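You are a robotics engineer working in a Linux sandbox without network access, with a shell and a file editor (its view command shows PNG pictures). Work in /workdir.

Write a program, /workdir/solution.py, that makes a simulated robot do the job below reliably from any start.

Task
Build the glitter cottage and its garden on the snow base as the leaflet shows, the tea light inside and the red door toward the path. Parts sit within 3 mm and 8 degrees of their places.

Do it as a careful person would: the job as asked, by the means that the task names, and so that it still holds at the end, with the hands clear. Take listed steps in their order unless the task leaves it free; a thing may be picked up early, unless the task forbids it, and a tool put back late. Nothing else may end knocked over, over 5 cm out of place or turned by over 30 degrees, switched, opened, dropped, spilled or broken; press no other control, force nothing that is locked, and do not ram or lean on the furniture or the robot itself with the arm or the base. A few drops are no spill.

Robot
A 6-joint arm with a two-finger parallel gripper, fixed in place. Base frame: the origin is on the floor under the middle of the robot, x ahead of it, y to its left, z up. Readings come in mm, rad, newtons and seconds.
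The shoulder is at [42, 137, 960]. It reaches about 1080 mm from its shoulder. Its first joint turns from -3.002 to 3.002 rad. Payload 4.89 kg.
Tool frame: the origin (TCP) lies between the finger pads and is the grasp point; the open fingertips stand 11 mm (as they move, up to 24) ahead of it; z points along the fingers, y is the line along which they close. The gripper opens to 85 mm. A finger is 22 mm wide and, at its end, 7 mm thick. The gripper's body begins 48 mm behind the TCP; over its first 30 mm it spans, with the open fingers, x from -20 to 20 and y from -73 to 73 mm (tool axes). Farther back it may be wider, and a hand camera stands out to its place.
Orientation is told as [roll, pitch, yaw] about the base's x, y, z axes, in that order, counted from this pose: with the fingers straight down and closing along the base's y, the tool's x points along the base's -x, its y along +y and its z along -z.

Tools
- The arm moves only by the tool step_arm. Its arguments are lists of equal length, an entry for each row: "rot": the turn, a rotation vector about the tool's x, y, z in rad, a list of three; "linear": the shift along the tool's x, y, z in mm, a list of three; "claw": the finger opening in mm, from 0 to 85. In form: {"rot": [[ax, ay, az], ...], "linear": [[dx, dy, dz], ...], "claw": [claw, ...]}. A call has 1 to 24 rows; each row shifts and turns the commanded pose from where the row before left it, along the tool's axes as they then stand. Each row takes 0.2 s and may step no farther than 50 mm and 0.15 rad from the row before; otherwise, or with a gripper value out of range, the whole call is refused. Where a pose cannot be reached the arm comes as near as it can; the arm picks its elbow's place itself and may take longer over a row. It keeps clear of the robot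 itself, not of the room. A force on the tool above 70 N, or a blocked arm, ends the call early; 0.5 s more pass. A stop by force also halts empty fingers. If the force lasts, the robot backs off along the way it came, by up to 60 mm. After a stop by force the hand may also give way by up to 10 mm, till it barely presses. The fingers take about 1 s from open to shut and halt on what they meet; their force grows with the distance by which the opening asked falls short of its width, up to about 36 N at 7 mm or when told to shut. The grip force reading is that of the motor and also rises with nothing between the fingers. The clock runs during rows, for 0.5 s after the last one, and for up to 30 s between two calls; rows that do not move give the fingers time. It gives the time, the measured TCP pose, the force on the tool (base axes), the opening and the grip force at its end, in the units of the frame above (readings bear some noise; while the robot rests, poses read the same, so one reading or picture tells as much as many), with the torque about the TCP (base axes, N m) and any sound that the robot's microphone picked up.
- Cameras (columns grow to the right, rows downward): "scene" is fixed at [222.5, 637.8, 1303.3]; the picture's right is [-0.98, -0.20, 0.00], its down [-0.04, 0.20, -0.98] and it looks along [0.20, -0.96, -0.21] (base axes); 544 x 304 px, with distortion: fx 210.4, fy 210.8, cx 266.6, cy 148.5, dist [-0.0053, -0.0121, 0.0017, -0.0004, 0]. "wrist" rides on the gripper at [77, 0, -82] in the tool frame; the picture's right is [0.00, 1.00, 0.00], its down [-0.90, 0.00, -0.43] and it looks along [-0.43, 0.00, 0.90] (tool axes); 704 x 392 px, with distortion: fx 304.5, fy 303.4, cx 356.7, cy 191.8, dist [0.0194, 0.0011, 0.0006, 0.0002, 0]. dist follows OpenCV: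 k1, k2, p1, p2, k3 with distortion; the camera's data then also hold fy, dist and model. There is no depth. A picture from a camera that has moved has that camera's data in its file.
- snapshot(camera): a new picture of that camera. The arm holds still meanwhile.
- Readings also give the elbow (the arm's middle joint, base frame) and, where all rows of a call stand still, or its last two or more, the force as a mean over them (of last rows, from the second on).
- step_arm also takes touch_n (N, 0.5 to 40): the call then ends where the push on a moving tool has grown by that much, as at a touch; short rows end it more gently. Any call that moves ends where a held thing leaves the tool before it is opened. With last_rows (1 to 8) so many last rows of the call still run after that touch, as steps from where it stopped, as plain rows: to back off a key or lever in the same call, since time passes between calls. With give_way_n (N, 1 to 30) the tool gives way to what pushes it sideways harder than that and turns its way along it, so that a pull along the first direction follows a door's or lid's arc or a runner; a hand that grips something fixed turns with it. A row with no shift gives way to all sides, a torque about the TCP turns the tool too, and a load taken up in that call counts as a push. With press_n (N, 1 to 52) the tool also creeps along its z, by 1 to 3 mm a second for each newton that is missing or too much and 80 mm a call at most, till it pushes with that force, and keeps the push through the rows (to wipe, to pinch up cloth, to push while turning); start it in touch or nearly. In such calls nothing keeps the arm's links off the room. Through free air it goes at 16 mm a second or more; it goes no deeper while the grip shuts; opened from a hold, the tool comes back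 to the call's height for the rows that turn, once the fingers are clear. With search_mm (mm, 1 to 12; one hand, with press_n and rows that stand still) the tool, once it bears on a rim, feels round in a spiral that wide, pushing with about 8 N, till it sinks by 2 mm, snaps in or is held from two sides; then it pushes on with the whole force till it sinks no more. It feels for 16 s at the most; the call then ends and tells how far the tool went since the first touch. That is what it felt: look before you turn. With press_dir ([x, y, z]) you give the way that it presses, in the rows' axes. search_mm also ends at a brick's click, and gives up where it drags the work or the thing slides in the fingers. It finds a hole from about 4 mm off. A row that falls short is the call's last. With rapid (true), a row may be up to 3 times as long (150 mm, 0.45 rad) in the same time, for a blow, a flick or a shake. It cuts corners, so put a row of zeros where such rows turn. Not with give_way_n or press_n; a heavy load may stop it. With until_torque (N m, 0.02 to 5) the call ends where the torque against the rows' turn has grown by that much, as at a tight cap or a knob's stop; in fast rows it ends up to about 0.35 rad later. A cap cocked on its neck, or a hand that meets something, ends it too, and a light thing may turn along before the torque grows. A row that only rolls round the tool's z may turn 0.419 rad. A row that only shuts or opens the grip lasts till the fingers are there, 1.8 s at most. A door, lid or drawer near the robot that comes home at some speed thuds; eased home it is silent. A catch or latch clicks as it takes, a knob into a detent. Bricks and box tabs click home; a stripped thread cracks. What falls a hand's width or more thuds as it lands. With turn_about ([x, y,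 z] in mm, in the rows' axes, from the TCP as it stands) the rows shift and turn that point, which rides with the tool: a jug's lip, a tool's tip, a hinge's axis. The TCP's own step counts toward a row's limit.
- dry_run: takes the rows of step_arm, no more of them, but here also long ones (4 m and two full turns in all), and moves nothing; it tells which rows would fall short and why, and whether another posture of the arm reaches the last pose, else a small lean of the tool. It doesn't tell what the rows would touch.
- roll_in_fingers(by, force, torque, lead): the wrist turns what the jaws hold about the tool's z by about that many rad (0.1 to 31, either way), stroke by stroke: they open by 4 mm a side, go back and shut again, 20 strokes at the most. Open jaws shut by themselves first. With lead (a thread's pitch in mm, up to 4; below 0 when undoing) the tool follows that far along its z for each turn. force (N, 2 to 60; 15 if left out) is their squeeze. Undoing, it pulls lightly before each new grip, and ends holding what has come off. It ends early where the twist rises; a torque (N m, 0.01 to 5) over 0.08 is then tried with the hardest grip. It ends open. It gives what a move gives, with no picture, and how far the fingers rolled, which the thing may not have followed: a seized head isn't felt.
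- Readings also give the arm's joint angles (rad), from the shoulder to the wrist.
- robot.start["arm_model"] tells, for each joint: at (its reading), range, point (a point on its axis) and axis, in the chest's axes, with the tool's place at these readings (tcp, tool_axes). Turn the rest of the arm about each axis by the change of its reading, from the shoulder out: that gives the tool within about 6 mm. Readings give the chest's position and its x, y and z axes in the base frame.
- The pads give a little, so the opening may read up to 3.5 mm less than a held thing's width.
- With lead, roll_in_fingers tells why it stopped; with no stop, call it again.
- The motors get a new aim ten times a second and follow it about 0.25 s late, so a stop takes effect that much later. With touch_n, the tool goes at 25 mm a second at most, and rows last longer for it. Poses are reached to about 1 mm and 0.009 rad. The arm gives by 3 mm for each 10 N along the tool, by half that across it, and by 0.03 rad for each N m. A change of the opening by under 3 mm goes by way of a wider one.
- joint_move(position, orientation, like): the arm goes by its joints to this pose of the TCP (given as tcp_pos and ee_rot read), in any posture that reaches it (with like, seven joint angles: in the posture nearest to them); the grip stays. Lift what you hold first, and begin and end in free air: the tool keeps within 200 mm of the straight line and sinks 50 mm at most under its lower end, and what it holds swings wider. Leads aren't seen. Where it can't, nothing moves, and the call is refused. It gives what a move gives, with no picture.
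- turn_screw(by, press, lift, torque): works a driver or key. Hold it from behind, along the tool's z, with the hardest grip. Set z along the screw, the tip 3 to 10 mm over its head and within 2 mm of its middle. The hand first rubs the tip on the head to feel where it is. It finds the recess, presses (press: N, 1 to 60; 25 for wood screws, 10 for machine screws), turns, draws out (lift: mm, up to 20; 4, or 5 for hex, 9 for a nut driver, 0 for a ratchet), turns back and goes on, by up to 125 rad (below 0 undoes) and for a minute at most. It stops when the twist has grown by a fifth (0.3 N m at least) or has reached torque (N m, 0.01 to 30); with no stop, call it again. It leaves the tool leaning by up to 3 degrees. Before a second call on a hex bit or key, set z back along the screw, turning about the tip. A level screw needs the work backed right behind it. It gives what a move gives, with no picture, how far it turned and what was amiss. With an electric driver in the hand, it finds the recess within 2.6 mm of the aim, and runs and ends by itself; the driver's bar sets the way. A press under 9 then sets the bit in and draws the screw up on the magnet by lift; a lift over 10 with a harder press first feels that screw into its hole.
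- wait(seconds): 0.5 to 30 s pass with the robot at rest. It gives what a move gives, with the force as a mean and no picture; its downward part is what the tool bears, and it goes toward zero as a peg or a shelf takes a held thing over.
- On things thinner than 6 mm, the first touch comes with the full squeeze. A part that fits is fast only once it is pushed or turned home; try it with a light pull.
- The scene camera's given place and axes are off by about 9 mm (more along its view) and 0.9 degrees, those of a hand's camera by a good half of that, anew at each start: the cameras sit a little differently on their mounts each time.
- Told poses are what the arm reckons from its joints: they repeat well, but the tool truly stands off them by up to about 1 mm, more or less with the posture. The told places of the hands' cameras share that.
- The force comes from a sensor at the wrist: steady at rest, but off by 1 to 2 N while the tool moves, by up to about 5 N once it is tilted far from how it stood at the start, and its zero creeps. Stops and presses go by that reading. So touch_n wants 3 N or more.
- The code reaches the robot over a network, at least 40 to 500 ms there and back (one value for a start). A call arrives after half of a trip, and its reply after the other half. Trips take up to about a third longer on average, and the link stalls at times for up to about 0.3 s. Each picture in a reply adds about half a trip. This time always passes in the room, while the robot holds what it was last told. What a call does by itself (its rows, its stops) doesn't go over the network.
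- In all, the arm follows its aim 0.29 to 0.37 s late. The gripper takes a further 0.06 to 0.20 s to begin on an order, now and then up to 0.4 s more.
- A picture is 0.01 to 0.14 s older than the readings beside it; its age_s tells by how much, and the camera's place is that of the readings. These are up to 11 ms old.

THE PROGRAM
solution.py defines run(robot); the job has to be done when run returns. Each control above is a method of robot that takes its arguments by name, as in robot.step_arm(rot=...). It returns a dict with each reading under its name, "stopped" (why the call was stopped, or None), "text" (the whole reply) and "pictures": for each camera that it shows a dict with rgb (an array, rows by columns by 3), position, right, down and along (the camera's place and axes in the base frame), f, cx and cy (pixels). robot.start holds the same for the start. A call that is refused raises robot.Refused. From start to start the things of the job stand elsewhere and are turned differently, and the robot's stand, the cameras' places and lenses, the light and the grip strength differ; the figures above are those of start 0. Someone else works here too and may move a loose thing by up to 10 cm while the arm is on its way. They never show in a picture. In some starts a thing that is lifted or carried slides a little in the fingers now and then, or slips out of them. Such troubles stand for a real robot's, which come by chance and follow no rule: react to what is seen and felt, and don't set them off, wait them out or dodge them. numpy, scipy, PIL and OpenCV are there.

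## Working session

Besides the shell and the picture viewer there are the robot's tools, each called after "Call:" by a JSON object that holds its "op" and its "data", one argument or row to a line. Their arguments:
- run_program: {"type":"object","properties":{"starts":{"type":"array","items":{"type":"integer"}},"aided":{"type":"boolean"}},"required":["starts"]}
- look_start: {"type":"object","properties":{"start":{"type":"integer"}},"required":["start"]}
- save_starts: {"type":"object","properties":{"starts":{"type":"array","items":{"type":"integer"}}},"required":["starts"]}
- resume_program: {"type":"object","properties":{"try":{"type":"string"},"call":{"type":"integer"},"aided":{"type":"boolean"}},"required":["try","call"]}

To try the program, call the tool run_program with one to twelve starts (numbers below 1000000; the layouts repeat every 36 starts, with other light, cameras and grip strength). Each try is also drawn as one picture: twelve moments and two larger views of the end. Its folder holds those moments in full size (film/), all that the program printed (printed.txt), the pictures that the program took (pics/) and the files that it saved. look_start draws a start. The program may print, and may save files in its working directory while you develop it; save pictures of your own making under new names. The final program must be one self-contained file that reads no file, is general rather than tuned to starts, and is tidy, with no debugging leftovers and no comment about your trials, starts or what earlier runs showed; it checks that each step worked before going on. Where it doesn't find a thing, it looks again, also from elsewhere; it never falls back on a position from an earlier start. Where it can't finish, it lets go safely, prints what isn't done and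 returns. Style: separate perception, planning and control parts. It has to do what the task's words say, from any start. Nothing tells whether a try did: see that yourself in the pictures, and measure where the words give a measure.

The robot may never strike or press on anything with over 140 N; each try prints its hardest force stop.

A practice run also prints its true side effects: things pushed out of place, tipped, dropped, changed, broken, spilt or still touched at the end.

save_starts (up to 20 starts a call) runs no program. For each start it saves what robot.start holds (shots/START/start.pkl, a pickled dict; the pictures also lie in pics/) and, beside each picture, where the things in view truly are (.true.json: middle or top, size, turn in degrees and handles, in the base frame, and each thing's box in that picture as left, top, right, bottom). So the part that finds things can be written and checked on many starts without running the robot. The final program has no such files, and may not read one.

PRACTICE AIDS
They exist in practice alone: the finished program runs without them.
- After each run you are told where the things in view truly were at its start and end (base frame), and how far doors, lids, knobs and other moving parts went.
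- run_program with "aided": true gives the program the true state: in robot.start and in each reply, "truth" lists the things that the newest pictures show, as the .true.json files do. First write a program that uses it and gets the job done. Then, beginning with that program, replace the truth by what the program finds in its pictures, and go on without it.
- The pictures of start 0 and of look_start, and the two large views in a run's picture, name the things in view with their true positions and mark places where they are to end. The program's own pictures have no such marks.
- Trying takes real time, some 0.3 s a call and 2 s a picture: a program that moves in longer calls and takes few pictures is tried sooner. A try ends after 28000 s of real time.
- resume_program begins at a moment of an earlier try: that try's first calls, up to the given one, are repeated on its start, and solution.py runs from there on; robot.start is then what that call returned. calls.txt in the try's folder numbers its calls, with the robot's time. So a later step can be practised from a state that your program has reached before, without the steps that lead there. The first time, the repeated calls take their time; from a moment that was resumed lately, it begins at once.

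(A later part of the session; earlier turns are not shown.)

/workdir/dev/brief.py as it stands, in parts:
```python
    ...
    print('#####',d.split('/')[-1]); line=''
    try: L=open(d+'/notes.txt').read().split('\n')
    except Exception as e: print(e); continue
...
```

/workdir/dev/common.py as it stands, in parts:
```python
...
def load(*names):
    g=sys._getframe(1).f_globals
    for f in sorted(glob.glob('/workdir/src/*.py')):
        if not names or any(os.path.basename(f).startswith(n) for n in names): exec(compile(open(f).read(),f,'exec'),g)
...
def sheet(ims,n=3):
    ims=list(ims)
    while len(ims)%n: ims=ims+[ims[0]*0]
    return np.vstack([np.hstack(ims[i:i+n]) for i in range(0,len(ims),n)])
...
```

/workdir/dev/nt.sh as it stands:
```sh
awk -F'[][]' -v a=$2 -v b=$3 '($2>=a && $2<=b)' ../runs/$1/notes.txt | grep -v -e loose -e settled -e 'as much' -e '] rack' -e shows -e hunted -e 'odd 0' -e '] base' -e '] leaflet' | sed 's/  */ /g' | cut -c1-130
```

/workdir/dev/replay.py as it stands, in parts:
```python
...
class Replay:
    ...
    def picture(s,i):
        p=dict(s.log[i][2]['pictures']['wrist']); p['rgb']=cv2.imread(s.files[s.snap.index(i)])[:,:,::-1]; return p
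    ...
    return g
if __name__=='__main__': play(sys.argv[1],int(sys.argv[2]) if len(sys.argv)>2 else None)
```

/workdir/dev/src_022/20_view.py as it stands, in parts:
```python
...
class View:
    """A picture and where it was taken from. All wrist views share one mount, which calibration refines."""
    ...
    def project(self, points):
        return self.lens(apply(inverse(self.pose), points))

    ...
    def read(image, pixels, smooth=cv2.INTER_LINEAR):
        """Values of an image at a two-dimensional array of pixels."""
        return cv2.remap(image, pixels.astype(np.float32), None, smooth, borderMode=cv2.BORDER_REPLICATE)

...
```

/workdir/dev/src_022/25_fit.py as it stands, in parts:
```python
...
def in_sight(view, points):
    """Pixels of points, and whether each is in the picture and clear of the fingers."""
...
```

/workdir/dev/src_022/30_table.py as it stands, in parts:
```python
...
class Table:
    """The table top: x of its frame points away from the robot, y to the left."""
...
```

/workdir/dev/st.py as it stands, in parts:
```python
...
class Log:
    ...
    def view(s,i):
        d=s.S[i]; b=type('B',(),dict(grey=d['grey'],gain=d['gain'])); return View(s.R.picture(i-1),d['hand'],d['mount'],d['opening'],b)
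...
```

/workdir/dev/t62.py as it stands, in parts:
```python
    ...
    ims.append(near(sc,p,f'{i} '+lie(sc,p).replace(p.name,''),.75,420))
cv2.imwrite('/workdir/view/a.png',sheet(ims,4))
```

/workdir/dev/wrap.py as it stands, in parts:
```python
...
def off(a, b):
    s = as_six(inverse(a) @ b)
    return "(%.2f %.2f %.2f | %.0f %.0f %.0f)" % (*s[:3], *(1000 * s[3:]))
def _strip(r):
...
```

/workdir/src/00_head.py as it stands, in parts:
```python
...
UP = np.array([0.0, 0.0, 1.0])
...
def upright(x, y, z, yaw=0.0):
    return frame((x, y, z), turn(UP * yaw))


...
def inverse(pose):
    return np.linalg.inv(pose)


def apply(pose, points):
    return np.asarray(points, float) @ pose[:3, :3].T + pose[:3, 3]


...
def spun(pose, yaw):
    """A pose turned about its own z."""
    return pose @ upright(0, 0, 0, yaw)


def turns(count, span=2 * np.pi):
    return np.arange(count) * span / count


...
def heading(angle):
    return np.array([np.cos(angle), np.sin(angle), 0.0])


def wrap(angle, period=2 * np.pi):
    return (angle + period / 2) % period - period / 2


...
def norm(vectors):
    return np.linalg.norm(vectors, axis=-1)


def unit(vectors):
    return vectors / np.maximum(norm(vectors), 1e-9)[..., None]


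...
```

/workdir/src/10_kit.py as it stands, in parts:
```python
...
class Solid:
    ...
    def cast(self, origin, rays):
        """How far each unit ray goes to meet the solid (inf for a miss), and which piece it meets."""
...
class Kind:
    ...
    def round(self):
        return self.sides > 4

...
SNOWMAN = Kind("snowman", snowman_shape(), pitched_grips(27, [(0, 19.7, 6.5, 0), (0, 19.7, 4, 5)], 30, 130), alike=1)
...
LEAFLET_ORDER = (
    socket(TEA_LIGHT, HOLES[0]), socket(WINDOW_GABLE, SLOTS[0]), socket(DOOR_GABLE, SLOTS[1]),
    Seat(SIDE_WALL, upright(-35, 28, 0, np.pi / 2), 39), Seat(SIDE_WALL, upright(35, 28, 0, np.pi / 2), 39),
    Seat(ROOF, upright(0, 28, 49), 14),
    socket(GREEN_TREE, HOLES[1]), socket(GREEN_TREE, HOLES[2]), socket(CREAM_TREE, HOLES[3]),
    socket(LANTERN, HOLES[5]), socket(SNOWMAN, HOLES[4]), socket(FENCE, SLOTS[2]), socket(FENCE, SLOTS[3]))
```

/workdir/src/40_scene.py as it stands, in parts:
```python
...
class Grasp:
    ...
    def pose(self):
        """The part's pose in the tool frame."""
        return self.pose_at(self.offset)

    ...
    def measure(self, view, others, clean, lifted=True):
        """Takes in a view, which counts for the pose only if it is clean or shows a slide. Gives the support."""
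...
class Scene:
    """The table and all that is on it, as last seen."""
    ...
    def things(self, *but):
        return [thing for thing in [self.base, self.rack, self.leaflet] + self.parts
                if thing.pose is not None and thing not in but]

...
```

Call:
{"op": "run_program", "data": {
  "starts": [103,104,106,108,109,110,125,111]
}}

```text
start 103: the program ran to its end; ended at 1062 s after 478 calls; force stops 0; side effects: none; picture: runs/026_start103/film.png
truly, at the start (base frame, mm): snow base middle [707.0, -54.0, 757.0], turned 91.0 degrees; door gable middle [713.0, 177.0, 805.0], turned -87.0 degrees; window gable middle [761.0, 179.0, 805.0], turned -87.0 degrees; side wall middle [629.0, 173.0, 784.0], turned -87.0 degrees; picket fence middle [540.0, 168.0, 773.0], turned -87.0 degrees; side wall middle [673.0, 175.0, 784.0], turned -87.0 degrees; picket fence middle [584.0, 170.0, 773.0], turned -87.0 degrees; snowy roof middle [804.0, -354.0, 785.0], turned 73.0 degrees; battery tea light middle [625.0, -217.0, 767.0], turned -168.0 degrees; green brush tree middle [774.0, -239.0, 783.0], turned 87.0 degrees; green brush tree middle [642.0, -349.0, 783.0], turned -34.0 degrees; cream brush tree middle [584.0, -157.0, 783.0], turned -55.0 degrees; toy snowman middle [699.0, -349.0, 777.0], turned 25.0 degrees; toy lantern post middle [680.0, -231.0, 782.0], turned -121.0 degrees
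truly, at the end (base frame, mm): snow base middle [707.0, -54.0, 757.0], turned 91.0 degrees; window gable middle [649.0, -55.0, 804.0], turned 91.0 degrees; side wall middle [680.0, -89.0, 793.0], turned -179.0 degrees; picket fence middle [774.0, 5.0, 772.0], turned 91.0 degrees; side wall middle [678.0, -20.0, 793.0], turned 1.0 degrees; picket fence middle [776.0, -111.0, 772.0], turned 91.0 degrees; snowy roof middle [679.0, -54.0, 847.0], turned 91.0 degrees; green brush tree middle [656.0, 31.0, 790.0], turned -2.0 degrees; green brush tree middle [659.0, -140.0, 790.0], turned 76.0 degrees; cream brush tree middle [731.0, -129.0, 790.0], turned 66.0 degrees; toy snowman middle [726.0, 27.0, 784.0], turned 88.0 degrees; toy lantern post middle [748.0, -84.0, 789.0], turned 80.0 degrees; cottage leaflet middle [909.0, -60.0, 883.0], turned -90.0 degrees; slotted drying rack middle [649.0, 174.0, 758.0], turned -87.0 degrees
cpu 114

start 104: the program ran to its end; ended at 912 s after 385 calls; force stops 0; side effects: none; picture: runs/026_start104/film.png
truly, at the start (base frame, mm): snow base middle [905.0, 120.0, 757.0], turned -92.0 degrees; door gable middle [931.0, 355.0, 805.0], turned -83.0 degrees; window gable middle [979.0, 360.0, 805.0], turned -83.0 degrees; side wall middle [847.0, 345.0, 784.0], turned -83.0 degrees; picket fence middle [759.0, 335.0, 773.0], turned -83.0 degrees; side wall middle [891.0, 350.0, 784.0], turned -83.0 degrees; picket fence middle [803.0, 340.0, 773.0], turned -83.0 degrees; snowy roof middle [849.0, -194.0, 785.0], turned 0.0 degrees; battery tea light middle [767.0, 167.0, 767.0], turned 24.0 degrees; green brush tree middle [982.0, -131.0, 783.0], turned -10.0 degrees; green brush tree middle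 [918.0, -80.0, 783.0], turned -138.0 degrees; cream brush tree middle [743.0, -252.0, 783.0], turned 151.0 degrees; toy snowman middle [745.0, 91.0, 777.0], turned -41.0 degrees; toy lantern post middle [751.0, -159.0, 782.0], turned -69.0 degrees
truly, at the end (base frame, mm): snow base middle [905.0, 121.0, 757.0], turned -92.0 degrees; door gable middle [901.0, 121.0, 804.0], turned -92.0 degrees; window gable middle [962.0, 119.0, 804.0], turned -92.0 degrees; side wall middle [934.0, 155.0, 793.0], turned 179.0 degrees; picket fence middle [839.0, 181.0, 772.0], turned -92.0 degrees; side wall middle [931.0, 85.0, 793.0], turned -2.0 degrees; picket fence middle [835.0, 65.0, 772.0], turned -92.0 degrees; snowy roof middle [933.0, 120.0, 847.0], turned 88.0 degrees; green brush tree middle [952.0, 33.0, 790.0], turned 87.0 degrees; green brush tree middle [957.0, 204.0, 790.0], turned 160.0 degrees; cream brush tree middle [886.0, 197.0, 790.0], turned 179.0 degrees; toy snowman middle [881.0, 41.0, 784.0], turned -161.0 degrees; toy lantern post middle [866.0, 152.0, 789.0], turned -11.0 degrees; cottage leaflet middle [1109.0, 90.0, 883.0], turned -90.0 degrees
cpu 83

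start 106: the program ran to its end; ended at 970 s after 433 calls; force stops 0; side effects: none; picture: runs/026_start106/film.png
truly, at the start (base frame, mm): snow base middle [880.0, -75.0, 757.0], turned -95.0 degrees; door gable middle [922.0, 163.0, 805.0], turned -85.0 degrees; window gable middle [969.0, 167.0, 805.0], turned -85.0 degrees; side wall middle [837.0, 156.0, 784.0], turned -85.0 degrees; picket fence middle [749.0, 149.0, 773.0], turned -85.0 degrees; side wall middle [881.0, 160.0, 784.0], turned -85.0 degrees; picket fence middle [793.0, 152.0, 773.0], turned -85.0 degrees; snowy roof middle [989.0, -372.0, 785.0], turned -95.0 degrees; battery tea light middle [723.0, -280.0, 767.0], turned -69.0 degrees; green brush tree middle [803.0, -412.0, 783.0], turned 23.0 degrees; green brush tree middle [905.0, -236.0, 783.0], turned -138.0 degrees; cream brush tree middle [842.0, -316.0, 783.0], turned -140.0 degrees; toy snowman middle [745.0, -57.0, 777.0], turned 173.0 degrees; slotted drying rack middle [858.0, 158.0, 758.0], turned -85.0 degrees
truly, at the end (base frame, mm): snow base middle [880.0, -75.0, 757.0], turned -95.0 degrees; door gable middle [876.0, -75.0, 804.0], turned -95.0 degrees; side wall middle [910.0, -42.0, 793.0], turned -5.0 degrees; picket fence middle [817.0, -11.0, 772.0], turned -95.0 degrees; side wall middle [905.0, -112.0, 793.0], turned -4.0 degrees; picket fence middle [808.0, -127.0, 772.0], turned -95.0 degrees; snowy roof middle [908.0, -77.0, 847.0], turned -94.0 degrees; green brush tree middle [923.0, -164.0, 790.0], turned 160.0 degrees; green brush tree middle [936.0, 7.0, 790.0], turned 148.0 degrees; cream brush tree middle [864.0, 2.0, 790.0], turned 177.0 degrees; toy snowman middle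 [854.0, -153.0, 784.0], turned -95.0 degrees; toy lantern post middle [842.0, -41.0, 789.0], turned -60.0 degrees; cottage leaflet middle [1109.0, -60.0, 883.0], turned -90.0 degrees; slotted drying rack middle [859.0, 157.0, 758.0], turned -85.0 degrees
cpu 65

start 108: the program ran to its end; ended at 819 s after 449 calls; force stops 0; side effects: none; picture: runs/026_start108/film.png
truly, at the start (base frame, mm): snow base middle [851.0, 66.0, 757.0], turned -89.0 degrees; door gable middle [863.0, 272.0, 805.0], turned -83.0 degrees; window gable middle [910.0, 278.0, 805.0], turned -83.0 degrees; side wall middle [778.0, 262.0, 784.0], turned -83.0 degrees; picket fence middle [690.0, 252.0, 773.0], turned -83.0 degrees; side wall middle [822.0, 267.0, 784.0], turned -83.0 degrees; picket fence middle [734.0, 257.0, 773.0], turned -83.0 degrees; snowy roof middle [933.0, -265.0, 785.0], turned 56.0 degrees; battery tea light middle [805.0, -287.0, 767.0], turned 24.0 degrees; green brush tree middle [711.0, 150.0, 783.0], turned 36.0 degrees; green brush tree middle [707.0, -159.0, 783.0], turned -12.0 degrees; cream brush tree middle [798.0, -232.0, 783.0], turned 101.0 degrees; toy snowman middle [802.0, -144.0, 777.0], turned -104.0 degrees; toy lantern post middle [715.0, -87.0, 782.0], turned -122.0 degrees
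truly, at the end (base frame, mm): snow base middle [851.0, 66.0, 757.0], turned -89.0 degrees; door gable middle [848.0, 66.0, 804.0], turned -89.0 degrees; side wall middle [879.0, 102.0, 793.0], turned 1.0 degrees; picket fence middle [782.0, 123.0, 772.0], turned -89.0 degrees; side wall middle [880.0, 32.0, 793.0], turned 1.0 degrees; picket fence middle [784.0, 7.0, 772.0], turned -89.0 degrees; snowy roof middle [880.0, 67.0, 847.0], turned 91.0 degrees; green brush tree middle [900.0, 152.0, 790.0], turned -76.0 degrees; green brush tree middle [903.0, -18.0, 790.0], turned 179.0 degrees; cream brush tree middle [828.0, 141.0, 790.0], turned 132.0 degrees; toy snowman middle [833.0, -14.0, 784.0], turned -93.0 degrees; toy lantern post middle [811.0, 96.0, 789.0], turned -111.0 degrees; cottage leaflet middle [1059.0, 40.0, 883.0], turned -90.0 degrees; slotted drying rack middle [800.0, 265.0, 758.0], turned -84.0 degrees
cpu 68

start 109: the program ran to its end; ended at 847 s after 448 calls; force stops 0; side effects: none; picture: runs/026_start109/film.png
truly, at the start (base frame, mm): snow base middle [580.0, -663.0, 757.0], turned -135.0 degrees; door gable middle [798.0, -502.0, 805.0], turned -128.0 degrees; window gable middle [836.0, -532.0, 805.0], turned -128.0 degrees; side wall middle [731.0, -451.0, 784.0], turned -128.0 degrees; picket fence middle [661.0, -396.0, 773.0], turned -128.0 degrees; side wall middle [766.0, -477.0, 784.0], turned -128.0 degrees; picket fence middle [696.0, -423.0, 773.0], turned -128.0 degrees; snowy roof middle [387.0, -902.0, 785.0], turned -121.0 degrees; battery tea light middle [489.0, -858.0, 767.0], turned 63.0 degrees; green brush tree middle [250.0, -804.0, 783.0], turned 58.0 degrees; green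 brush tree middle [432.0, -621.0, 783.0], turned -153.0 degrees; cream brush tree middle [390.0, -664.0, 783.0], turned 19.0 degrees; toy snowman middle [666.0, -527.0, 777.0], turned 145.0 degrees; toy lantern post middle [324.0, -755.0, 782.0], turned -121.0 degrees; slotted drying rack middle [748.0, -464.0, 758.0], turned -128.0 degrees
truly, at the end (base frame, mm): snow base middle [580.0, -663.0, 757.0], turned -135.0 degrees; door gable middle [578.0, -661.0, 804.0], turned -135.0 degrees; side wall middle [625.0, -658.0, 793.0], turned -44.0 degrees; picket fence middle [573.0, -575.0, 772.0], turned 45.0 degrees; side wall middle [576.0, -708.0, 793.0], turned -45.0 degrees; picket fence middle [491.0, -657.0, 772.0], turned -135.0 degrees; snowy roof middle [601.0, -683.0, 847.0], turned -134.0 degrees; green brush tree middle [555.0, -759.0, 790.0], turned -145.0 degrees; green brush tree middle [676.0, -638.0, 790.0], turned 42.0 degrees; cream brush tree middle [618.0, -594.0, 790.0], turned -26.0 degrees; toy snowman middle [510.0, -706.0, 784.0], turned -133.0 degrees; toy lantern post middle [573.0, -614.0, 789.0], turned -95.0 degrees; cottage leaflet middle [742.0, -826.0, 883.0], turned -135.0 degrees; slotted drying rack middle [747.0, -463.0, 758.0], turned -128.0 degrees
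cpu 65

start 110: the program ran to its end; ended at 798 s after 395 calls; force stops 0; side effects: none; picture: runs/026_start110/film.png
truly, at the start (base frame, mm): snow base middle [779.0, 133.0, 757.0], turned -177.0 degrees; door gable middle [877.0, 339.0, 805.0], turned -93.0 degrees; window gable middle [924.0, 337.0, 805.0], turned -93.0 degrees; side wall middle [792.0, 344.0, 784.0], turned -93.0 degrees; picket fence middle [703.0, 349.0, 773.0], turned -93.0 degrees; side wall middle [836.0, 342.0, 784.0], turned -93.0 degrees; picket fence middle [747.0, 347.0, 773.0], turned -93.0 degrees; snowy roof middle [884.0, -187.0, 785.0], turned -16.0 degrees; battery tea light middle [820.0, -60.0, 767.0], turned -53.0 degrees; green brush tree middle [899.0, -82.0, 783.0], turned -2.0 degrees; green brush tree middle [764.0, -228.0, 783.0], turned -77.0 degrees; cream brush tree middle [741.0, -147.0, 783.0], turned -32.0 degrees; toy snowman middle [904.0, -20.0, 777.0], turned -16.0 degrees
truly, at the end (base frame, mm): snow base middle [779.0, 133.0, 757.0], turned -177.0 degrees; door gable middle [779.0, 136.0, 804.0], turned -177.0 degrees; picket fence middle [834.0, 204.0, 772.0], turned 3.0 degrees; picket fence middle [718.0, 198.0, 772.0], turned 3.0 degrees; snowy roof middle [781.0, 104.0, 847.0], turned -177.0 degrees; green brush tree middle [867.0, 88.0, 790.0], turned -58.0 degrees; green brush tree middle [697.0, 78.0, 790.0], turned 27.0 degrees; cream brush tree middle [854.0, 159.0, 790.0], turned -99.0 degrees; toy snowman middle [698.0, 149.0, 784.0], turned -175.0 degrees; toy lantern post middle [807.0, 175.0, 789.0], turned -145.0 degrees; cottage leaflet middle [1063.0, 103.0, 883.0], turned -90.0 degrees; slotted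 drying rack middle [812.0, 343.0, 758.0], turned -93.0 degrees
cpu 67

start 125: the program ran to its end; ended at 985 s after 481 calls; force stops 0; side effects: none; picture: runs/026_start125/film.png
truly, at the start (base frame, mm): snow base middle [864.0, 17.0, 757.0], turned -89.0 degrees; door gable middle [926.0, 261.0, 805.0], turned -86.0 degrees; window gable middle [974.0, 264.0, 805.0], turned -86.0 degrees; side wall middle [842.0, 255.0, 784.0], turned -86.0 degrees; picket fence middle [753.0, 249.0, 773.0], turned -86.0 degrees; side wall middle [885.0, 258.0, 784.0], turned -86.0 degrees; picket fence middle [797.0, 252.0, 773.0], turned -86.0 degrees; snowy roof middle [910.0, -227.0, 785.0], turned -64.0 degrees; green brush tree middle [748.0, 90.0, 783.0], turned 180.0 degrees; green brush tree middle [982.0, -113.0, 783.0], turned 120.0 degrees; cream brush tree middle [798.0, -246.0, 783.0], turned -95.0 degrees; toy snowman middle [805.0, -152.0, 777.0], turned 12.0 degrees; toy lantern post middle [808.0, -200.0, 782.0], turned -68.0 degrees
truly, at the end (base frame, mm): snow base middle [865.0, 18.0, 757.0], turned -89.0 degrees; door gable middle [862.0, 17.0, 804.0], turned -89.0 degrees; side wall middle [893.0, 53.0, 793.0], turned 1.0 degrees; picket fence middle [796.0, 75.0, 772.0], turned -89.0 degrees; side wall middle [894.0, -17.0, 793.0], turned 1.0 degrees; picket fence middle [798.0, -42.0, 772.0], turned -89.0 degrees; snowy roof middle [893.0, 18.0, 847.0], turned 91.0 degrees; green brush tree middle [914.0, 103.0, 790.0], turned 80.0 degrees; green brush tree middle [917.0, -67.0, 790.0], turned -149.0 degrees; cream brush tree middle [842.0, 92.0, 790.0], turned -54.0 degrees; toy snowman middle [847.0,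 -63.0, 784.0], turned 9.0 degrees; toy lantern post middle [825.0, 47.0, 789.0], turned 13.0 degrees; cottage leaflet middle [1109.0, 41.0, 883.0], turned -90.0 degrees; slotted drying rack middle [865.0, 258.0, 758.0], turned -86.0 degrees
cpu 116

start 111: the program ran to its end; ended at 841 s after 463 calls; force stops 0; side effects: none; picture: runs/026_start111/film.png
truly, at the start (base frame, mm): snow base middle [714.0, -151.0, 757.0], turned -88.0 degrees; door gable middle [728.0, 80.0, 805.0], turned -96.0 degrees; window gable middle [776.0, 76.0, 805.0], turned -96.0 degrees; side wall middle [644.0, 89.0, 784.0], turned -96.0 degrees; picket fence middle [555.0, 98.0, 773.0], turned -96.0 degrees; side wall middle [687.0, 84.0, 784.0], turned -96.0 degrees; picket fence middle [599.0, 93.0, 773.0], turned -96.0 degrees; snowy roof middle [666.0, -350.0, 785.0], turned -76.0 degrees; battery tea light middle [565.0, -302.0, 767.0], turned -44.0 degrees; green brush tree middle [794.0, -449.0, 783.0], turned -148.0 degrees; green brush tree middle [763.0, -298.0, 783.0], turned -90.0 degrees; cream brush tree middle [714.0, -471.0, 783.0], turned -83.0 degrees; toy snowman middle [554.0, -106.0, 777.0], turned -173.0 degrees; toy lantern post middle [539.0, -420.0, 782.0], turned -93.0 degrees; slotted drying rack middle [665.0, 87.0, 758.0], turned -96.0 degrees
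truly, at the end (base frame, mm): snow base middle [714.0, -149.0, 757.0], turned -88.0 degrees; door gable middle [710.0, -149.0, 804.0], turned -88.0 degrees; side wall middle [740.0, -113.0, 793.0], turned 2.0 degrees; picket fence middle [644.0, -93.0, 772.0], turned -88.0 degrees; side wall middle [743.0, -183.0, 793.0], turned 2.0 degrees; picket fence middle [648.0, -209.0, 772.0], turned 92.0 degrees; snowy roof middle [741.0, -148.0, 847.0], turned 92.0 degrees; green brush tree middle [767.0, -233.0, 790.0], turned 15.0 degrees; green brush tree middle [761.0, -62.0, 790.0], turned -178.0 degrees; cream brush tree middle [690.0, -75.0, 790.0], turned -61.0 degrees; toy snowman middle [697.0, -230.0, 784.0], turned -89.0 degrees; toy lantern post middle [673.0, -120.0, 789.0], turned -50.0 degrees; cottage leaflet middle [909.0, -160.0, 883.0], turned -90.0 degrees; slotted drying rack middle [664.0, 87.0, 758.0], turned -96.0 degrees
cpu 66
```

```bash
cd /workdir/dev; timeout 100 python3 brief.py 026 2>&1 | cut -c1-500; grep -H nose ../runs/02[056]_*/notes.txt | sed 's/..\/runs\///; s/\/notes.txt//' | cut -c1-80 | paste - - | head -40
```

```text
##### 026_start103
 |0 TL cal 0.98 !!@39 left TROUBLE@39(tea light slipped out of fingers) fallen@55(l0 r1.45) |74 WG |101 DG |133 SW |154 SW |184 ro p30 |206 GT p10 |242 GT p10 |275 CT p10 |298 la p10 |324 sn p20 !!@344 left TROUBLE@344(snowman slipped out of fingers) fallen@360(l94 r1.22) <stage snowman> p40 SLID@394 |416 fe |444 fe |468 en t1025.00
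##### 026_start104
 |0 TL cal 0.98 |47 WG <slide rack (0.00 0.00 0.00 | 0 -0 -279)> p40 |82 DG p20 |103 SW <slide rack (1.63 0.39 -0.53 | 7 1 276)> |142 SW |174 ro p20 |197 GT p30 |229 GT p10 |249 CT p30 |280 la p10 |308 sn p20 |330 fe |355 fe |375 en t873.80
##### 026_start106
 |0 TL cal 0.98 |64 WG <slide rack (-0.00 0.00 0.00 | 0 0 -140)> p20 |108 DG <slide rack (1.23 0.34 0.12 | -1 -4 130)> |147 SW |174 SW |198 ro p30 |222 GT p10 |256 GT p30 |281 CT p10 |308 la p20 |335 sn |363 fe |386 fe |422 en t927.90
##### 026_start108
 |0 TL cal 0.98 <stage light> p20 |81 WG |106 DG JAM@123 JAM@129 JAM@139 |151 SW |187 SW |214 ro p40 |236 GT p10 |256 GT p10 |280 CT p10 |305 la p10 |353 sn |376 fe |402 fe |439 en t781.80
##### 026_start109
 |0 TL cal 0.98 p10 |55 WG <slide rack (-7.48 -13.00 0.05 | -0 0 -140)> p40 |97 DG <slide rack (5.78 13.47 -0.57 | -1 -2 141)> |136 SW |178 SW |214 ro p20 |234 GT |265 GT p20 |295 CT p10 |319 la p10 |342 sn |383 fe |413 fe |441 en t822.40
##### 026_start110
 |0 TL cal 0.98 |54 WG p20 |79 DG |114 SW |140 SW |168 ro p20 |193 GT p20 refit?@221:0.47 |221 GT p20 |244 CT p10 |268 la p10 |303 sn |332 fe |362 fe |384 en t758.00
##### 026_start111
 |0 TL cal 0.98 |53 WG |99 DG |129 SW |164 SW |206 ro JAM@228 JAM@233 JAM@237 |248 GT p10 |275 GT p10 |303 CT p10 |336 la p10 |366 sn |390 fe |418 fe |454 en t807.90
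##### 026_start125
 |0 TL cal 0.98 <stage light> p40 refit?@30:0.01 TROUBLE@30(tea light is not where it was) fallen@47(l0 r1.43) <stage light> p35 |87 WG <slide rack (-0.00 -0.00 0.00 | -0 -0 -140)> p40 |125 DG <slide rack (1.38 1.07 -0.73 | 9 -6 132)> p10 |157 SW |178 SW |220 ro p20 |240 GT p10 |260 GT p10 |284 CT p20 |324 la p10 |370 sn |408 fe |438 fe |471 en t950.30
020_start42:[437] nose -39.00 1.36	020_start44:[396] nose -57.00 0.66
020_start44:[399] nose 123.00 1.50	020_start51:[343] nose -111.00 0.67
020_start51:[346] nose -111.00 2.19	020_start52:[478] nose -30.00 0.60
020_start52:[481] nose 126.00 1.07	020_start60:[531] nose -60.00 1.45
020_start64:[336] nose -96.00 1.18	020_start71:[333] nose -138.00 1.15
025_start100:[303] nose -96.00 1.19	025_start101:[356] nose -93.00 1.78
025_start102:[395] nose -72.00 1.92	025_start105:[302] nose -60.00 0.56
025_start105:[305] nose 132.00 0.48	025_start105:[309] nose 132.00 2.05
025_start107:[305] nose -138.00 1.10	026_start103:[326] nose 138.00 0.74
026_start103:[329] nose 138.00 0.56	026_start103:[331] nose -150.00 0.77
026_start103:[333] nose -150.00 1.16	026_start103:[381] nose -32.20 1.80
026_start104:[311] nose 27.00 0.80	026_start106:[337] nose 174.00 0.84
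026_start108:[355] nose -102.00 1.49	026_start109:[344] nose 147.00 0.73
026_start109:[347] nose 144.00 2.17	026_start110:[306] nose -18.00 0.99
026_start111:[368] nose -171.00 0.85	026_start125:[372] nose -87.00 0.83
```

```bash
cd /workdir/dev; export OMP_NUM_THREADS=1; cat > t66.py <<'E'
"""collects the nose views of runs: python t66.py RUN..."""
import sys,re,pickle,glob,os
from common import *
from replay import Replay
load()
out=[]
for d in [d for a in sys.argv[1:] for d in sorted(glob.glob('/workdir/runs/'+a+'*'))]:
    if not os.path.exists(d+'/states.pkl'): continue
    run=d.split('/')[-1]; L=[(int(m[1]),float(m[2]),float(m[3])) for m in re.finditer(r'\[(\d+)\] nose (\S+) (\S+)',open(d+'/notes.txt').read())]
    if not L: continue
    R=Replay(run); S=pickle.load(open(d+'/states.pkl','rb'))
    for i,yaw,sc in L:
        if i not in S: print('no state',run,i); continue
        nxt=min(k for k in S if k>i) if any(k>i for k in S) else i
        p=R.picture(i-1); p['rgb']=np.ascontiguousarray(p['rgb'])
        out.append(dict(run=run,i=i,yaw=yaw,score=sc,pic=p,state=S[i],after=S[nxt]))
pickle.dump(out,open('noses.pkl','wb')); print(len(out))
E
timeout 300 python3 t66.py 018 019 020 021 022 025 026; cat > nose.py <<'E'
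from common import *
load(); note=lambda *a:None
N=pickle.load(open('noses.pkl','rb'))
class B: pass
def setup(n):
    d=n['state']; sc=Scene(); sc.table=Table(*d['table']); big=[sc.base,sc.rack,sc.leaflet]
    for t,p in zip(big+sc.parts,d['poses']): t.pose=p
    for p,h,k in zip(sc.parts,d['holders'],d['seats']): p.holder=None if h is None else big[h]; p.seat=None if k is None else LEAFLET_ORDER[k]
    b=B(); b.grey=d['grey']; b.gain=d['gain']; v=View(n['pic'],d['hand'],d['mount'],d['opening'],b)
    s=[p for p in sc.parts if p.kind is SNOWMAN][0]; s.pose=n['after']['poses'][3+sc.parts.index(s)]
    return sc,s,v
def crop(v,pt,half=36,k=4,text=''):
    im=np.clip((v.light*v.gain*.2)**(1/2.2)*255,0,255).astype('u1')[:,:,::-1]; c=v.project(pt)
    im=cv2.getRectSubPix(np.ascontiguousarray(im),(2*half,2*half),(float(c[0]),float(c[1]))); im=cv2.resize(im,None,fx=k,fy=k,interpolation=cv2.INTER_CUBIC)
    cv2.putText(im,text,(2,12),0,.42,(255,255,255),1,cv2.LINE_AA); return im
if __name__=='__main__':
    ims=[]
    for n in N:
        if not n['run'].startswith(('025','026')): continue
        sc,s,v=setup(n); im=crop(v,apply(s.pose,[0,0,35]),26,4,f"{n['run'][9:]} {n['yaw']:.0f} {n['score']:.2f}")
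        q=(v.project(apply(s.pose,[0,-19,37]))-v.project(apply(s.pose,[0,0,35]))+26)*4; cv2.circle(im,tuple(q.astype(int)),2,(255,0,0),-1); ims.append(im)
    cv2.imwrite('/workdir/view/a.png',sheet(ims,7))
E
timeout 200 python3 nose.py
```

```text
53
```

View /workdir/view/a.png

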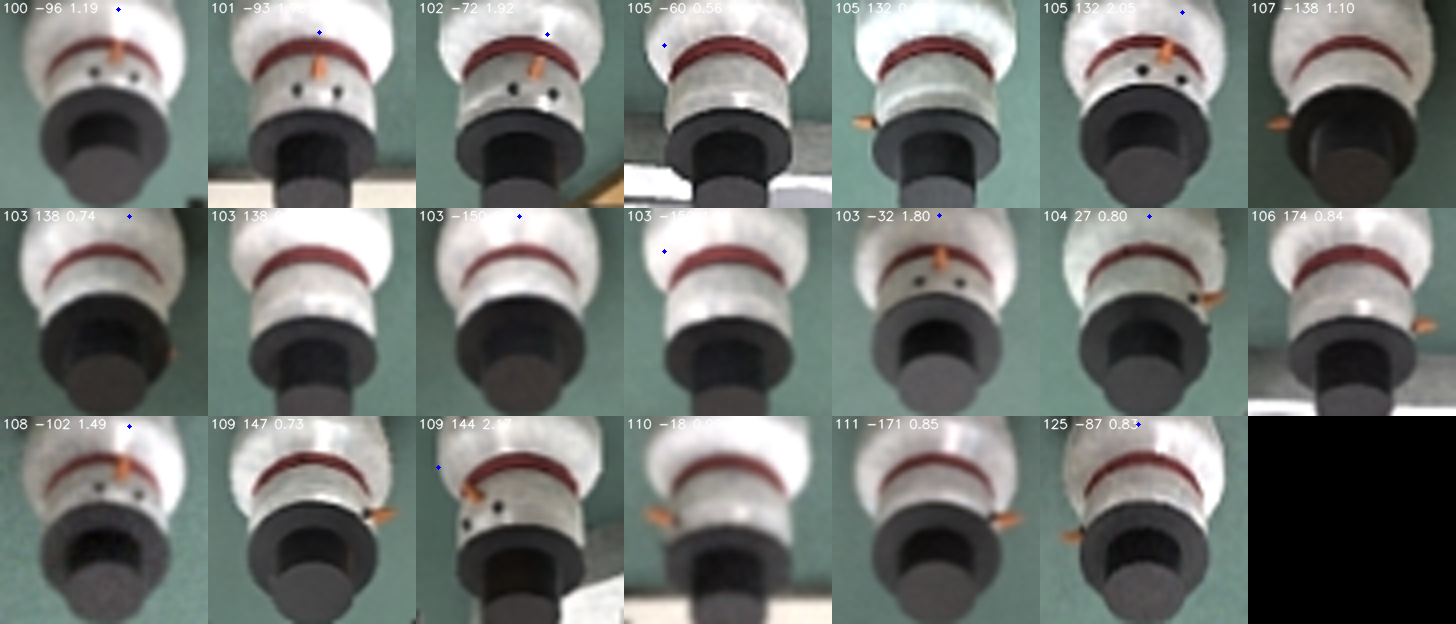

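```bash
cd /workdir/dev; export OMP_NUM_THREADS=1; ls ../shots | tr '\n' ' '; cat > t67.py <<'E'
from nose import *
def truth(n,s):
    T=[t for t in things(int(n['run'].split('start')[1])%36) if 'snowman' in t['name']]
    return T[0]['yaw'] if T and norm(np.array(T[0]['centre'][:2])-s.pose[:2,3])<4 else None
def profile(sc,snowman,view,measure):
    yaws=turns(120); pose=upright(*snowman.pose[:3,3]); nose=np.array([(0,-r,37) for r in (11.5,12.5,13.5,14.5)])
    points=np.vstack([apply(spun(pose,y),nose) for y in yaws]); pixels,clear=in_sight(view,points); distance=norm(points-view.eye)
    depth,_,colour=cast(sc.things(),view.eye,unit(points-view.eye)); clear&=(depth>distance)|(colour=='carrot')
    tones=view.read(view.tones,pixels[None])[0]
    return (clear*measure(tones)).reshape(120,-1).mean(1),tones.reshape(120,4,3),clear.reshape(120,4)
orange=lambda t:np.clip(np.minimum(-t[:,0]/1.2,t[:,1]),-.1,.6)
if __name__=='__main__':
  for n in N:
    sc,s,v=setup(n); y=truth(n,s)
    if y is None: continue
    p,t,c=profile(sc,s,v,orange); p=ndimage.gaussian_filter1d(p,1.5,mode='wrap'); k=int(round(y/3))%120; far=abs(wrap(turns(120)-np.radians(y)))>.4
    j=np.where(far,p,-1).argmax()
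    print(n['run'][:3],n['run'][9:],'vis',c[k].sum(),'true %.2f err %4.0f false %.2f'%(p[~far].max(),np.degrees(wrap(turns(120)[np.where(far,-1,p).argmax()]-np.radians(y))),p[j]),t[k,1:3].mean(0),t[j,1:3].mean(0))
E
timeout 200 python3 t67.py
```

```text
0 1 10 11 12 13 14 15 16 17 18 19 2 20 21 22 23 24 25 26 27 28 29 3 30 31 32 33 34 35 4 5 6 7 8 9 018 0 vis 4 true 0.24 err    2 false 0.11 [-0.73  0.31  0.34] [-0.43  0.11 -0.49]
018 16 vis 0 true 0.00 err  -20 false 0.12 [-0.   -0.03 -1.13] [-0.24  0.13  0.01]
018 16 vis 4 true 0.23 err    1 false 0.03 [-0.66  0.26  0.31] [-0.5   0.05 -0.76]
018 3 vis 4 true 0.05 err    2 false 0.07 [-0.12  0.25 -0.16] [-0.37  0.07 -0.6 ]
018 3 vis 4 true 0.10 err   -1 false 0.08 [-0.26  0.27 -0.46] [-0.5   0.09 -0.83]
018 3 vis 4 true 0.25 err    2 false 0.02 [-0.77  0.32 -0.18] [-0.1   0.02  0.62]
018 35 vis 4 true 0.20 err    5 false 0.13 [-0.28  0.17  0.78] [-0.61  0.16 -1.34]
019 0 vis 4 true 0.31 err    2 false 0.11 [-0.76  0.38  0.18] [-0.44  0.14 -0.91]
019 12 vis 4 true 0.30 err    0 false 0.06 [-0.95  0.48 -0.26] [-0.38  0.07 -0.14]
019 24 vis 4 true 0.47 err   -3 false 0.08 [-1.02  0.63 -0.3 ] [-0.2   0.07  0.2 ]
019 35 vis 4 true 0.13 err    2 false 0.13 [-0.29  0.1   1.27] [-0.25  0.17 -0.25]
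019 35 vis 4 true 0.27 err   -1 false 0.15 [-0.46  0.45  0.07] [-0.56  0.17 -0.88]
020 42 vis 4 true 0.29 err   -3 false 0.10 [-0.62  0.34 -0.33] [-0.53  0.14 -0.82]
020 44 vis 0 true 0.00 err  -22 false 0.10 [ 0.02 -0.01 -1.54] [-0.56  0.14 -1.23]
020 44 vis 4 true 0.32 err   -1 false 0.10 [-0.8   0.43 -0.5 ] [-0.13  0.15  0.21]
020 51 vis 4 true 0.14 err   -3 false 0.08 [-0.21  0.33  0.57] [-0.47  0.09 -0.13]
020 51 vis 4 true 0.30 err    0 false 0.08 [-0.85  0.44 -0.11] [-0.15  0.09  0.6 ]
020 52 vis 0 true 0.00 err  -20 false 0.11 [ 0.01 -0.03 -3.15] [-0.38  0.17 -0.85]
020 52 vis 4 true 0.22 err    4 false 0.09 [-0.4   0.36  0.24] [-0.34  0.12 -0.48]
020 60 vis 4 true 0.33 err    0 false 0.04 [-0.69  0.41 -0.01] [-0.87  0.05 -1.13]
020 64 vis 4 true 0.18 err    3 false 0.09 [-0.67  0.23  0.45] [-0.22  0.08  0.11]
020 71 vis 4 true 0.26 err   -1 false 0.13 [-0.5   0.52 -0.79] [-0.33  0.14 -0.39]
021 1 vis 0 true 0.20 err   20 false 0.19 [-0.06 -0.01 -1.42] [-0.3   0.67 -1.18]
021 10 vis 0 true 0.00 err   15 false 0.08 [-0.04  0.07 -1.89] [-0.4   0.11 -0.42]
021 10 vis 4 true 0.24 err    0 false 0.07 [-0.39  0.31 -0.07] [-0.47  0.06 -0.65]
021 19 vis 0 true 0.00 err  -21 false 0.08 [-0.06  0.07 -2.21] [-0.39  0.1  -0.54]
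021 19 vis 0 true 0.00 err    0 false 0.09 [-0.04 -0.06 -3.14] [-0.44  0.09 -0.71]
021 19 vis 0 true 0.00 err   -3 false 0.12 [ 0.08 -0.15 -3.12] [-0.37  0.13 -0.63]
021 5 vis 0 true 0.00 err  -20 false 0.10 [-0.14  0.08 -1.97] [-0.3   0.1  -0.26]
021 5 vis 4 true 0.10 err   -2 false 0.10 [-0.08  0.34 -0.3 ] [-0.45  0.14 -0.65]
021 5 vis 3 true -0.00 err   -2 false 0.05 [-0.12  0.33 -0.5 ] [-0.16  0.05  0.66]
022 13 vis 4 true 0.38 err    0 false 0.09 [-0.83  0.52  0.3 ] [-0.64  0.11 -1.09]
025 100 vis 4 true 0.18 err    0 false 0.09 [-0.66  0.22  0.22] [-0.31  0.09 -0.16]
025 101 vis 4 true 0.28 err    2 false 0.10 [-0.74  0.36  0.21] [-0.45  0.12 -0.77]
025 102 vis 4 true 0.31 err    1 false 0.05 [-0.76  0.42 -0.11] [-0.43  0.12 -0.91]
025 105 vis 0 true 0.00 err  -22 false 0.06 [-0.03 -0.07 -1.45] [-0.53  0.09 -0.99]
025 105 vis 4 true 0.08 err   -1 false 0.05 [-0.11  0.36  0.62] [-0.4   0.11 -0.64]
025 105 vis 4 true 0.31 err   -1 false 0.00 [-0.89  0.43  0.01] [-0.09 -0.04 -1.36]
025 107 vis 4 true 0.25 err   -1 false 0.14 [-0.49  0.56 -0.89] [-0.39  0.16 -0.39]
026 103 vis 2 true -0.00 err  -22 false 0.13 [-0.22  0.27 -1.41] [-0.34  0.15 -0.27]
026 103 vis 0 true 0.00 err    8 false 0.09 [-0.11 -0.03 -1.97] [-0.37  0.1  -0.46]
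026 103 vis 0 true 0.00 err  -16 false 0.04 [-0.14  0.1  -1.72] [-0.09  0.04  1.01]
026 103 vis 0 true 0.00 err  -22 false 0.05 [ 0.14  0.09 -2.55] [-0.41  0.05 -0.51]
026 104 vis 4 true 0.13 err    2 false 0.12 [-0.17  0.33 -0.25] [-0.48  0.16 -1.37]
026 106 vis 4 true 0.20 err    1 false 0.06 [-0.32  0.38  0.02] [-0.55  0.08 -0.95]
026 108 vis 4 true 0.29 err    2 false 0.12 [-0.82  0.4  -0.  ] [-0.35  0.13 -0.41]
026 109 vis 4 true 0.16 err    2 false 0.04 [-0.2   0.39 -0.03] [-0.7   0.04 -1.31]
026 109 vis 4 true 0.34 err   -4 false 0.11 [-0.74  0.43 -0.42] [-0.22  0.14 -0.21]
026 110 vis 4 true 0.23 err   -2 false 0.11 [-0.3   0.36  0.01] [-0.33  0.15 -0.73]
026 111 vis 4 true 0.19 err    2 false 0.04 [-0.32  0.32 -0.07] [-0.17  0.02  0.52]
026 125 vis 4 true 0.09 err   -3 false 0.10 [-0.16  0.28 -0.02] [-0.23  0.12 -0.06]
```

```bash
cd /workdir/dev; export OMP_NUM_THREADS=1; cat > t68.py <<'E'
from t67 import *
acc=0;w=0;ims=[]
az,el=np.meshgrid(np.radians(np.arange(-60,60.1,1)),np.radians(np.arange(50,-50.1,-1)))
for n in N:
    sc,s,v=setup(n); y=truth(n,s)
    if y is None: continue
    pose=upright(*s.pose[:3,3],np.radians(y)); e=apply(inverse(pose),v.eye); b=np.degrees(np.arctan2(e[0],-e[1]))
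    if abs(b)>45: continue
    P=np.stack([10.3*np.cos(el)*np.sin(az),-10.3*np.cos(el)*np.cos(az),37.5+10.3*np.sin(el)],-1)
    L=v.read(v.tones,v.project(apply(pose,P)))[...,2]; L=L-np.percentile(L,75); acc=acc+L;w+=1
    ims.append(cv2.resize(np.clip(200+90*L,0,255).astype('u1'),None,fx=2,fy=2)); cv2.putText(ims[-1],'%.0f %.0f'%(b,np.degrees(np.arctan2(e[2]-37,norm(e[:2])))),(2,195),0,.5,0)
m=acc/w; ims.append(cv2.resize(np.clip(200+90*m,0,255).astype('u1'),None,fx=2,fy=2))
for sl in (slice(20,55),slice(65,100)):
    z=m[34:60,sl]; k=np.unravel_index(z.argmin(),z.shape); print(np.degrees(az[34:60,sl][k]),np.degrees(el[34:60,sl][k]),z.min())
cv2.imwrite('/workdir/view/a.png',sheet(ims,6))
E
timeout 200 python3 t68.py
```

```text
-18.0 14.999999999999998 -0.68864393
18.0 14.999999999999998 -0.982022
```

View /workdir/view/a.png

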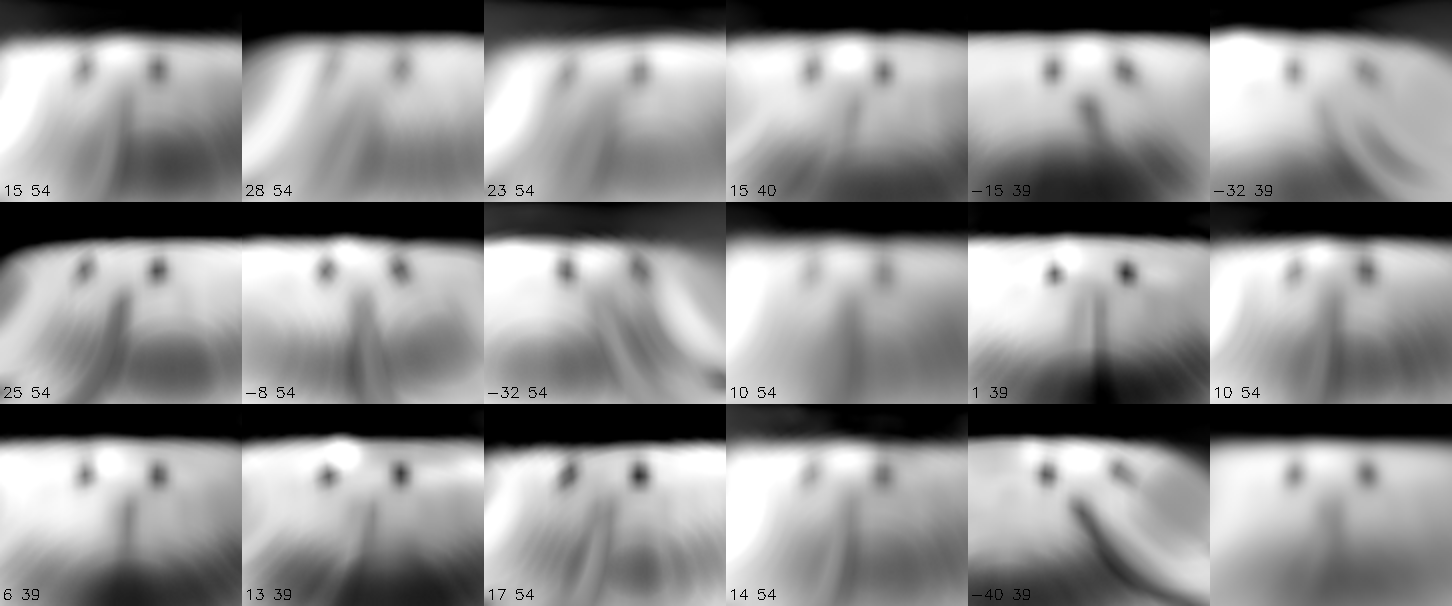

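```bash
cd /workdir/dev; export OMP_NUM_THREADS=1; cat > t69.py <<'E'
from t67 import *
def signs(self,snowman,view):
    def ring(radius,height):
        points=apply(snowman.pose,[radius*heading(yaw-np.pi/2)+UP*height for yaw in turns(120)])
        pixels,clear=in_sight(view,points); depth,_,colour=cast(self.things(),view.eye,unit(points-view.eye))
        plain=~np.isin(colour,("wood","amber","straw","socket","pane"))
        return view.read(view.tones,pixels[None])[0].T,clear&plain&((depth>norm(points-view.eye))|(colour=="carrot"))
    nose=np.mean([clear*(np.clip(np.minimum(yellow,0.3-green),0.05,0.5)-0.17) for (green,yellow,_),clear in (ring(r,37) for r in (11.5,12.5,13.5))],axis=0)
    (_,_,light),clear=ring(10.1,40.2)
    spots=np.minimum(np.roll(light,4),np.roll(light,-4))-light
    spots=(np.clip(spots,0,0.5)-0.12)*ndimage.minimum_filter1d(clear,13,mode="wrap")
    return ndimage.gaussian_filter1d(nose,1,mode='wrap'),ndimage.gaussian_filter1d((np.roll(spots,6)+np.roll(spots,-6))/2,1,mode='wrap')
if __name__=='__main__':
  last=None
  for n in N:
    sc,s,v=setup(n); y=truth(n,s)
    if y is None: continue
    s.pose=upright(*s.pose[:3,3]); a,b=signs(sc,s,v); p=a+b; far=abs(wrap(turns(120)-np.radians(y)))>.3
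    tot=p+(tot if n['run']==last else 0); last=n['run']; e=apply(inverse(spun(s.pose,np.radians(y))),v.eye)
    j=np.where(far,p,-1).argmax(); k=np.where(far,-1,p).argmax(); best=tot.argmax(); rival=tot[abs(wrap(turns(120)-turns(120)[best]))>.3].max()
    print(n['run'][:3],n['run'][9:],'from %4.0f true %5.2f %5.2f false %5.2f %5.2f | best %.2f rival %.2f err %.0f'%(np.degrees(np.arctan2(e[0],-e[1])),a[k],b[k],a[j],b[j],tot[best],rival,np.degrees(wrap(turns(120)[best]-np.radians(y)))))
E
timeout 200 python3 t69.py
```

```text
018 0 from   15 true  0.17  0.31 false -0.06  0.10 | best 0.48 rival 0.04 err 2
018 16 from  149 true  0.00 -0.00 false  0.00  0.00 | best 0.00 rival 0.00 err -68
018 16 from   28 true  0.15  0.25 false  0.00  0.00 | best 0.40 rival -0.03 err 1
018 3 from  114 true  0.08  0.00 false  0.00  0.00 | best 0.08 rival 0.00 err 2
018 3 from  -67 true  0.09  0.16 false  0.00 -0.00 | best 0.31 rival -0.02 err -1
018 3 from   23 true  0.17  0.31 false -0.12  0.13 | best 0.79 rival -0.01 err -1
018 35 from   47 true  0.13  0.33 false -0.12  0.16 | best 0.47 rival 0.04 err 2
019 0 from   15 true  0.22  0.33 false -0.05  0.10 | best 0.54 rival 0.05 err 2
019 12 from  -15 true  0.22  0.32 false  0.00  0.00 | best 0.54 rival 0.00 err 0
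019 24 from  -32 true  0.31  0.31 false -0.12  0.15 | best 0.63 rival 0.03 err 0
019 35 from   47 true  0.04  0.14 false  0.00 -0.00 | best 0.18 rival 0.00 err 2
019 35 from -103 true  0.28 -0.00 false  0.00  0.00 | best 0.46 rival -0.01 err 2
020 42 from  -53 true  0.19  0.32 false -0.08  0.16 | best 0.52 rival 0.08 err -3
020 44 from  147 true  0.00 -0.00 false  0.00  0.00 | best 0.00 rival 0.00 err -70
020 44 from   25 true  0.23  0.32 false -0.01  0.14 | best 0.55 rival 0.13 err -1
020 51 from  -99 true  0.20  0.01 false  0.00  0.00 | best 0.21 rival 0.00 err -3
020 51 from   -8 true  0.23  0.33 false -0.07  0.11 | best 0.76 rival 0.04 err 0
020 52 from  178 true  0.00 -0.00 false  0.00  0.00 | best 0.00 rival 0.00 err -41
020 52 from   58 true  0.21  0.22 false  0.00  0.00 | best 0.43 rival -0.01 err 1
020 60 from  -32 true  0.22  0.34 false -0.11  0.17 | best 0.56 rival 0.06 err 0
020 64 from   10 true  0.11  0.27 false -0.08  0.09 | best 0.37 rival 0.00 err 0
020 71 from -103 true  0.30  0.00 false  0.00  0.00 | best 0.30 rival 0.00 err -1
021 1 from  141 true  0.00 -0.00 false  0.00  0.00 | best 0.00 rival 0.00 err -79
021 10 from -139 true  0.00 -0.00 false  0.00 -0.00 | best 0.00 rival 0.00 err 90
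021 10 from  -47 true  0.17  0.22 false -0.09  0.11 | best 0.39 rival 0.00 err 0
021 19 from  147 true  0.00 -0.00 false  0.00  0.00 | best 0.00 rival 0.00 err -3
021 19 from -153 true  0.00  0.00 false  0.00  0.00 | best 0.00 rival -0.00 err -3
021 19 from  177 true  0.00  0.00 false  0.00 -0.00 | best 0.00 rival -0.00 err -3
021 5 from  180 true  0.00 -0.00 false  0.00  0.00 | best 0.00 rival 0.00 err 31
021 5 from  -89 true  0.19  0.15 false -0.05  0.09 | best 0.34 rival 0.04 err -2
021 5 from -119 true  0.09  0.00 false  0.00  0.00 | best 0.43 rival -0.00 err -2
022 13 from    1 true  0.27  0.33 false -0.06  0.11 | best 0.61 rival 0.05 err 0
025 100 from   10 true  0.09  0.29 false -0.08  0.11 | best 0.39 rival 0.03 err 0
025 101 from    6 true  0.19  0.34 false -0.06  0.11 | best 0.53 rival 0.05 err 2
025 102 from   13 true  0.22  0.33 false -0.04  0.10 | best 0.55 rival 0.06 err 1
025 105 from  138 true  0.00 -0.00 false  0.00 -0.00 | best 0.00 rival 0.00 err -79
025 105 from -103 true  0.19  0.07 false  0.00 -0.00 | best 0.27 rival -0.10 err -4
025 105 from   17 true  0.24  0.32 false  0.00  0.00 | best 0.79 rival -0.13 err -1
025 107 from -104 true  0.31 -0.00 false  0.00  0.00 | best 0.31 rival 0.00 err -1
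026 103 from  126 true  0.04  0.00 false  0.00  0.00 | best 0.04 rival 0.00 err 2
026 103 from -145 true  0.00  0.00 false  0.00  0.00 | best 0.04 rival -0.01 err 2
026 103 from -174 true  0.00  0.00 false  0.00  0.00 | best 0.04 rival -0.01 err 2
026 103 from  156 true  0.00  0.00 false  0.00  0.00 | best 0.04 rival -0.01 err 2
026 104 from   70 true  0.17  0.16 false -0.03  0.10 | best 0.33 rival 0.07 err 2
026 106 from   98 true  0.24 -0.05 false  0.00  0.00 | best 0.18 rival 0.00 err 1
026 108 from   14 true  0.21  0.29 false -0.06  0.11 | best 0.50 rival 0.06 err 2
026 109 from   80 true  0.25  0.17 false  0.00  0.00 | best 0.41 rival 0.00 err 2
026 109 from  -40 true  0.26  0.29 false -0.02  0.11 | best 0.88 rival 0.02 err -1
026 110 from  -74 true  0.24  0.13 false -0.03  0.07 | best 0.38 rival 0.05 err -2
026 111 from   84 true  0.20  0.14 false  0.00 -0.00 | best 0.34 rival 0.00 err 2
026 125 from -101 true  0.16 -0.00 false  0.00 -0.00 | best 0.15 rival 0.00 err -3
```

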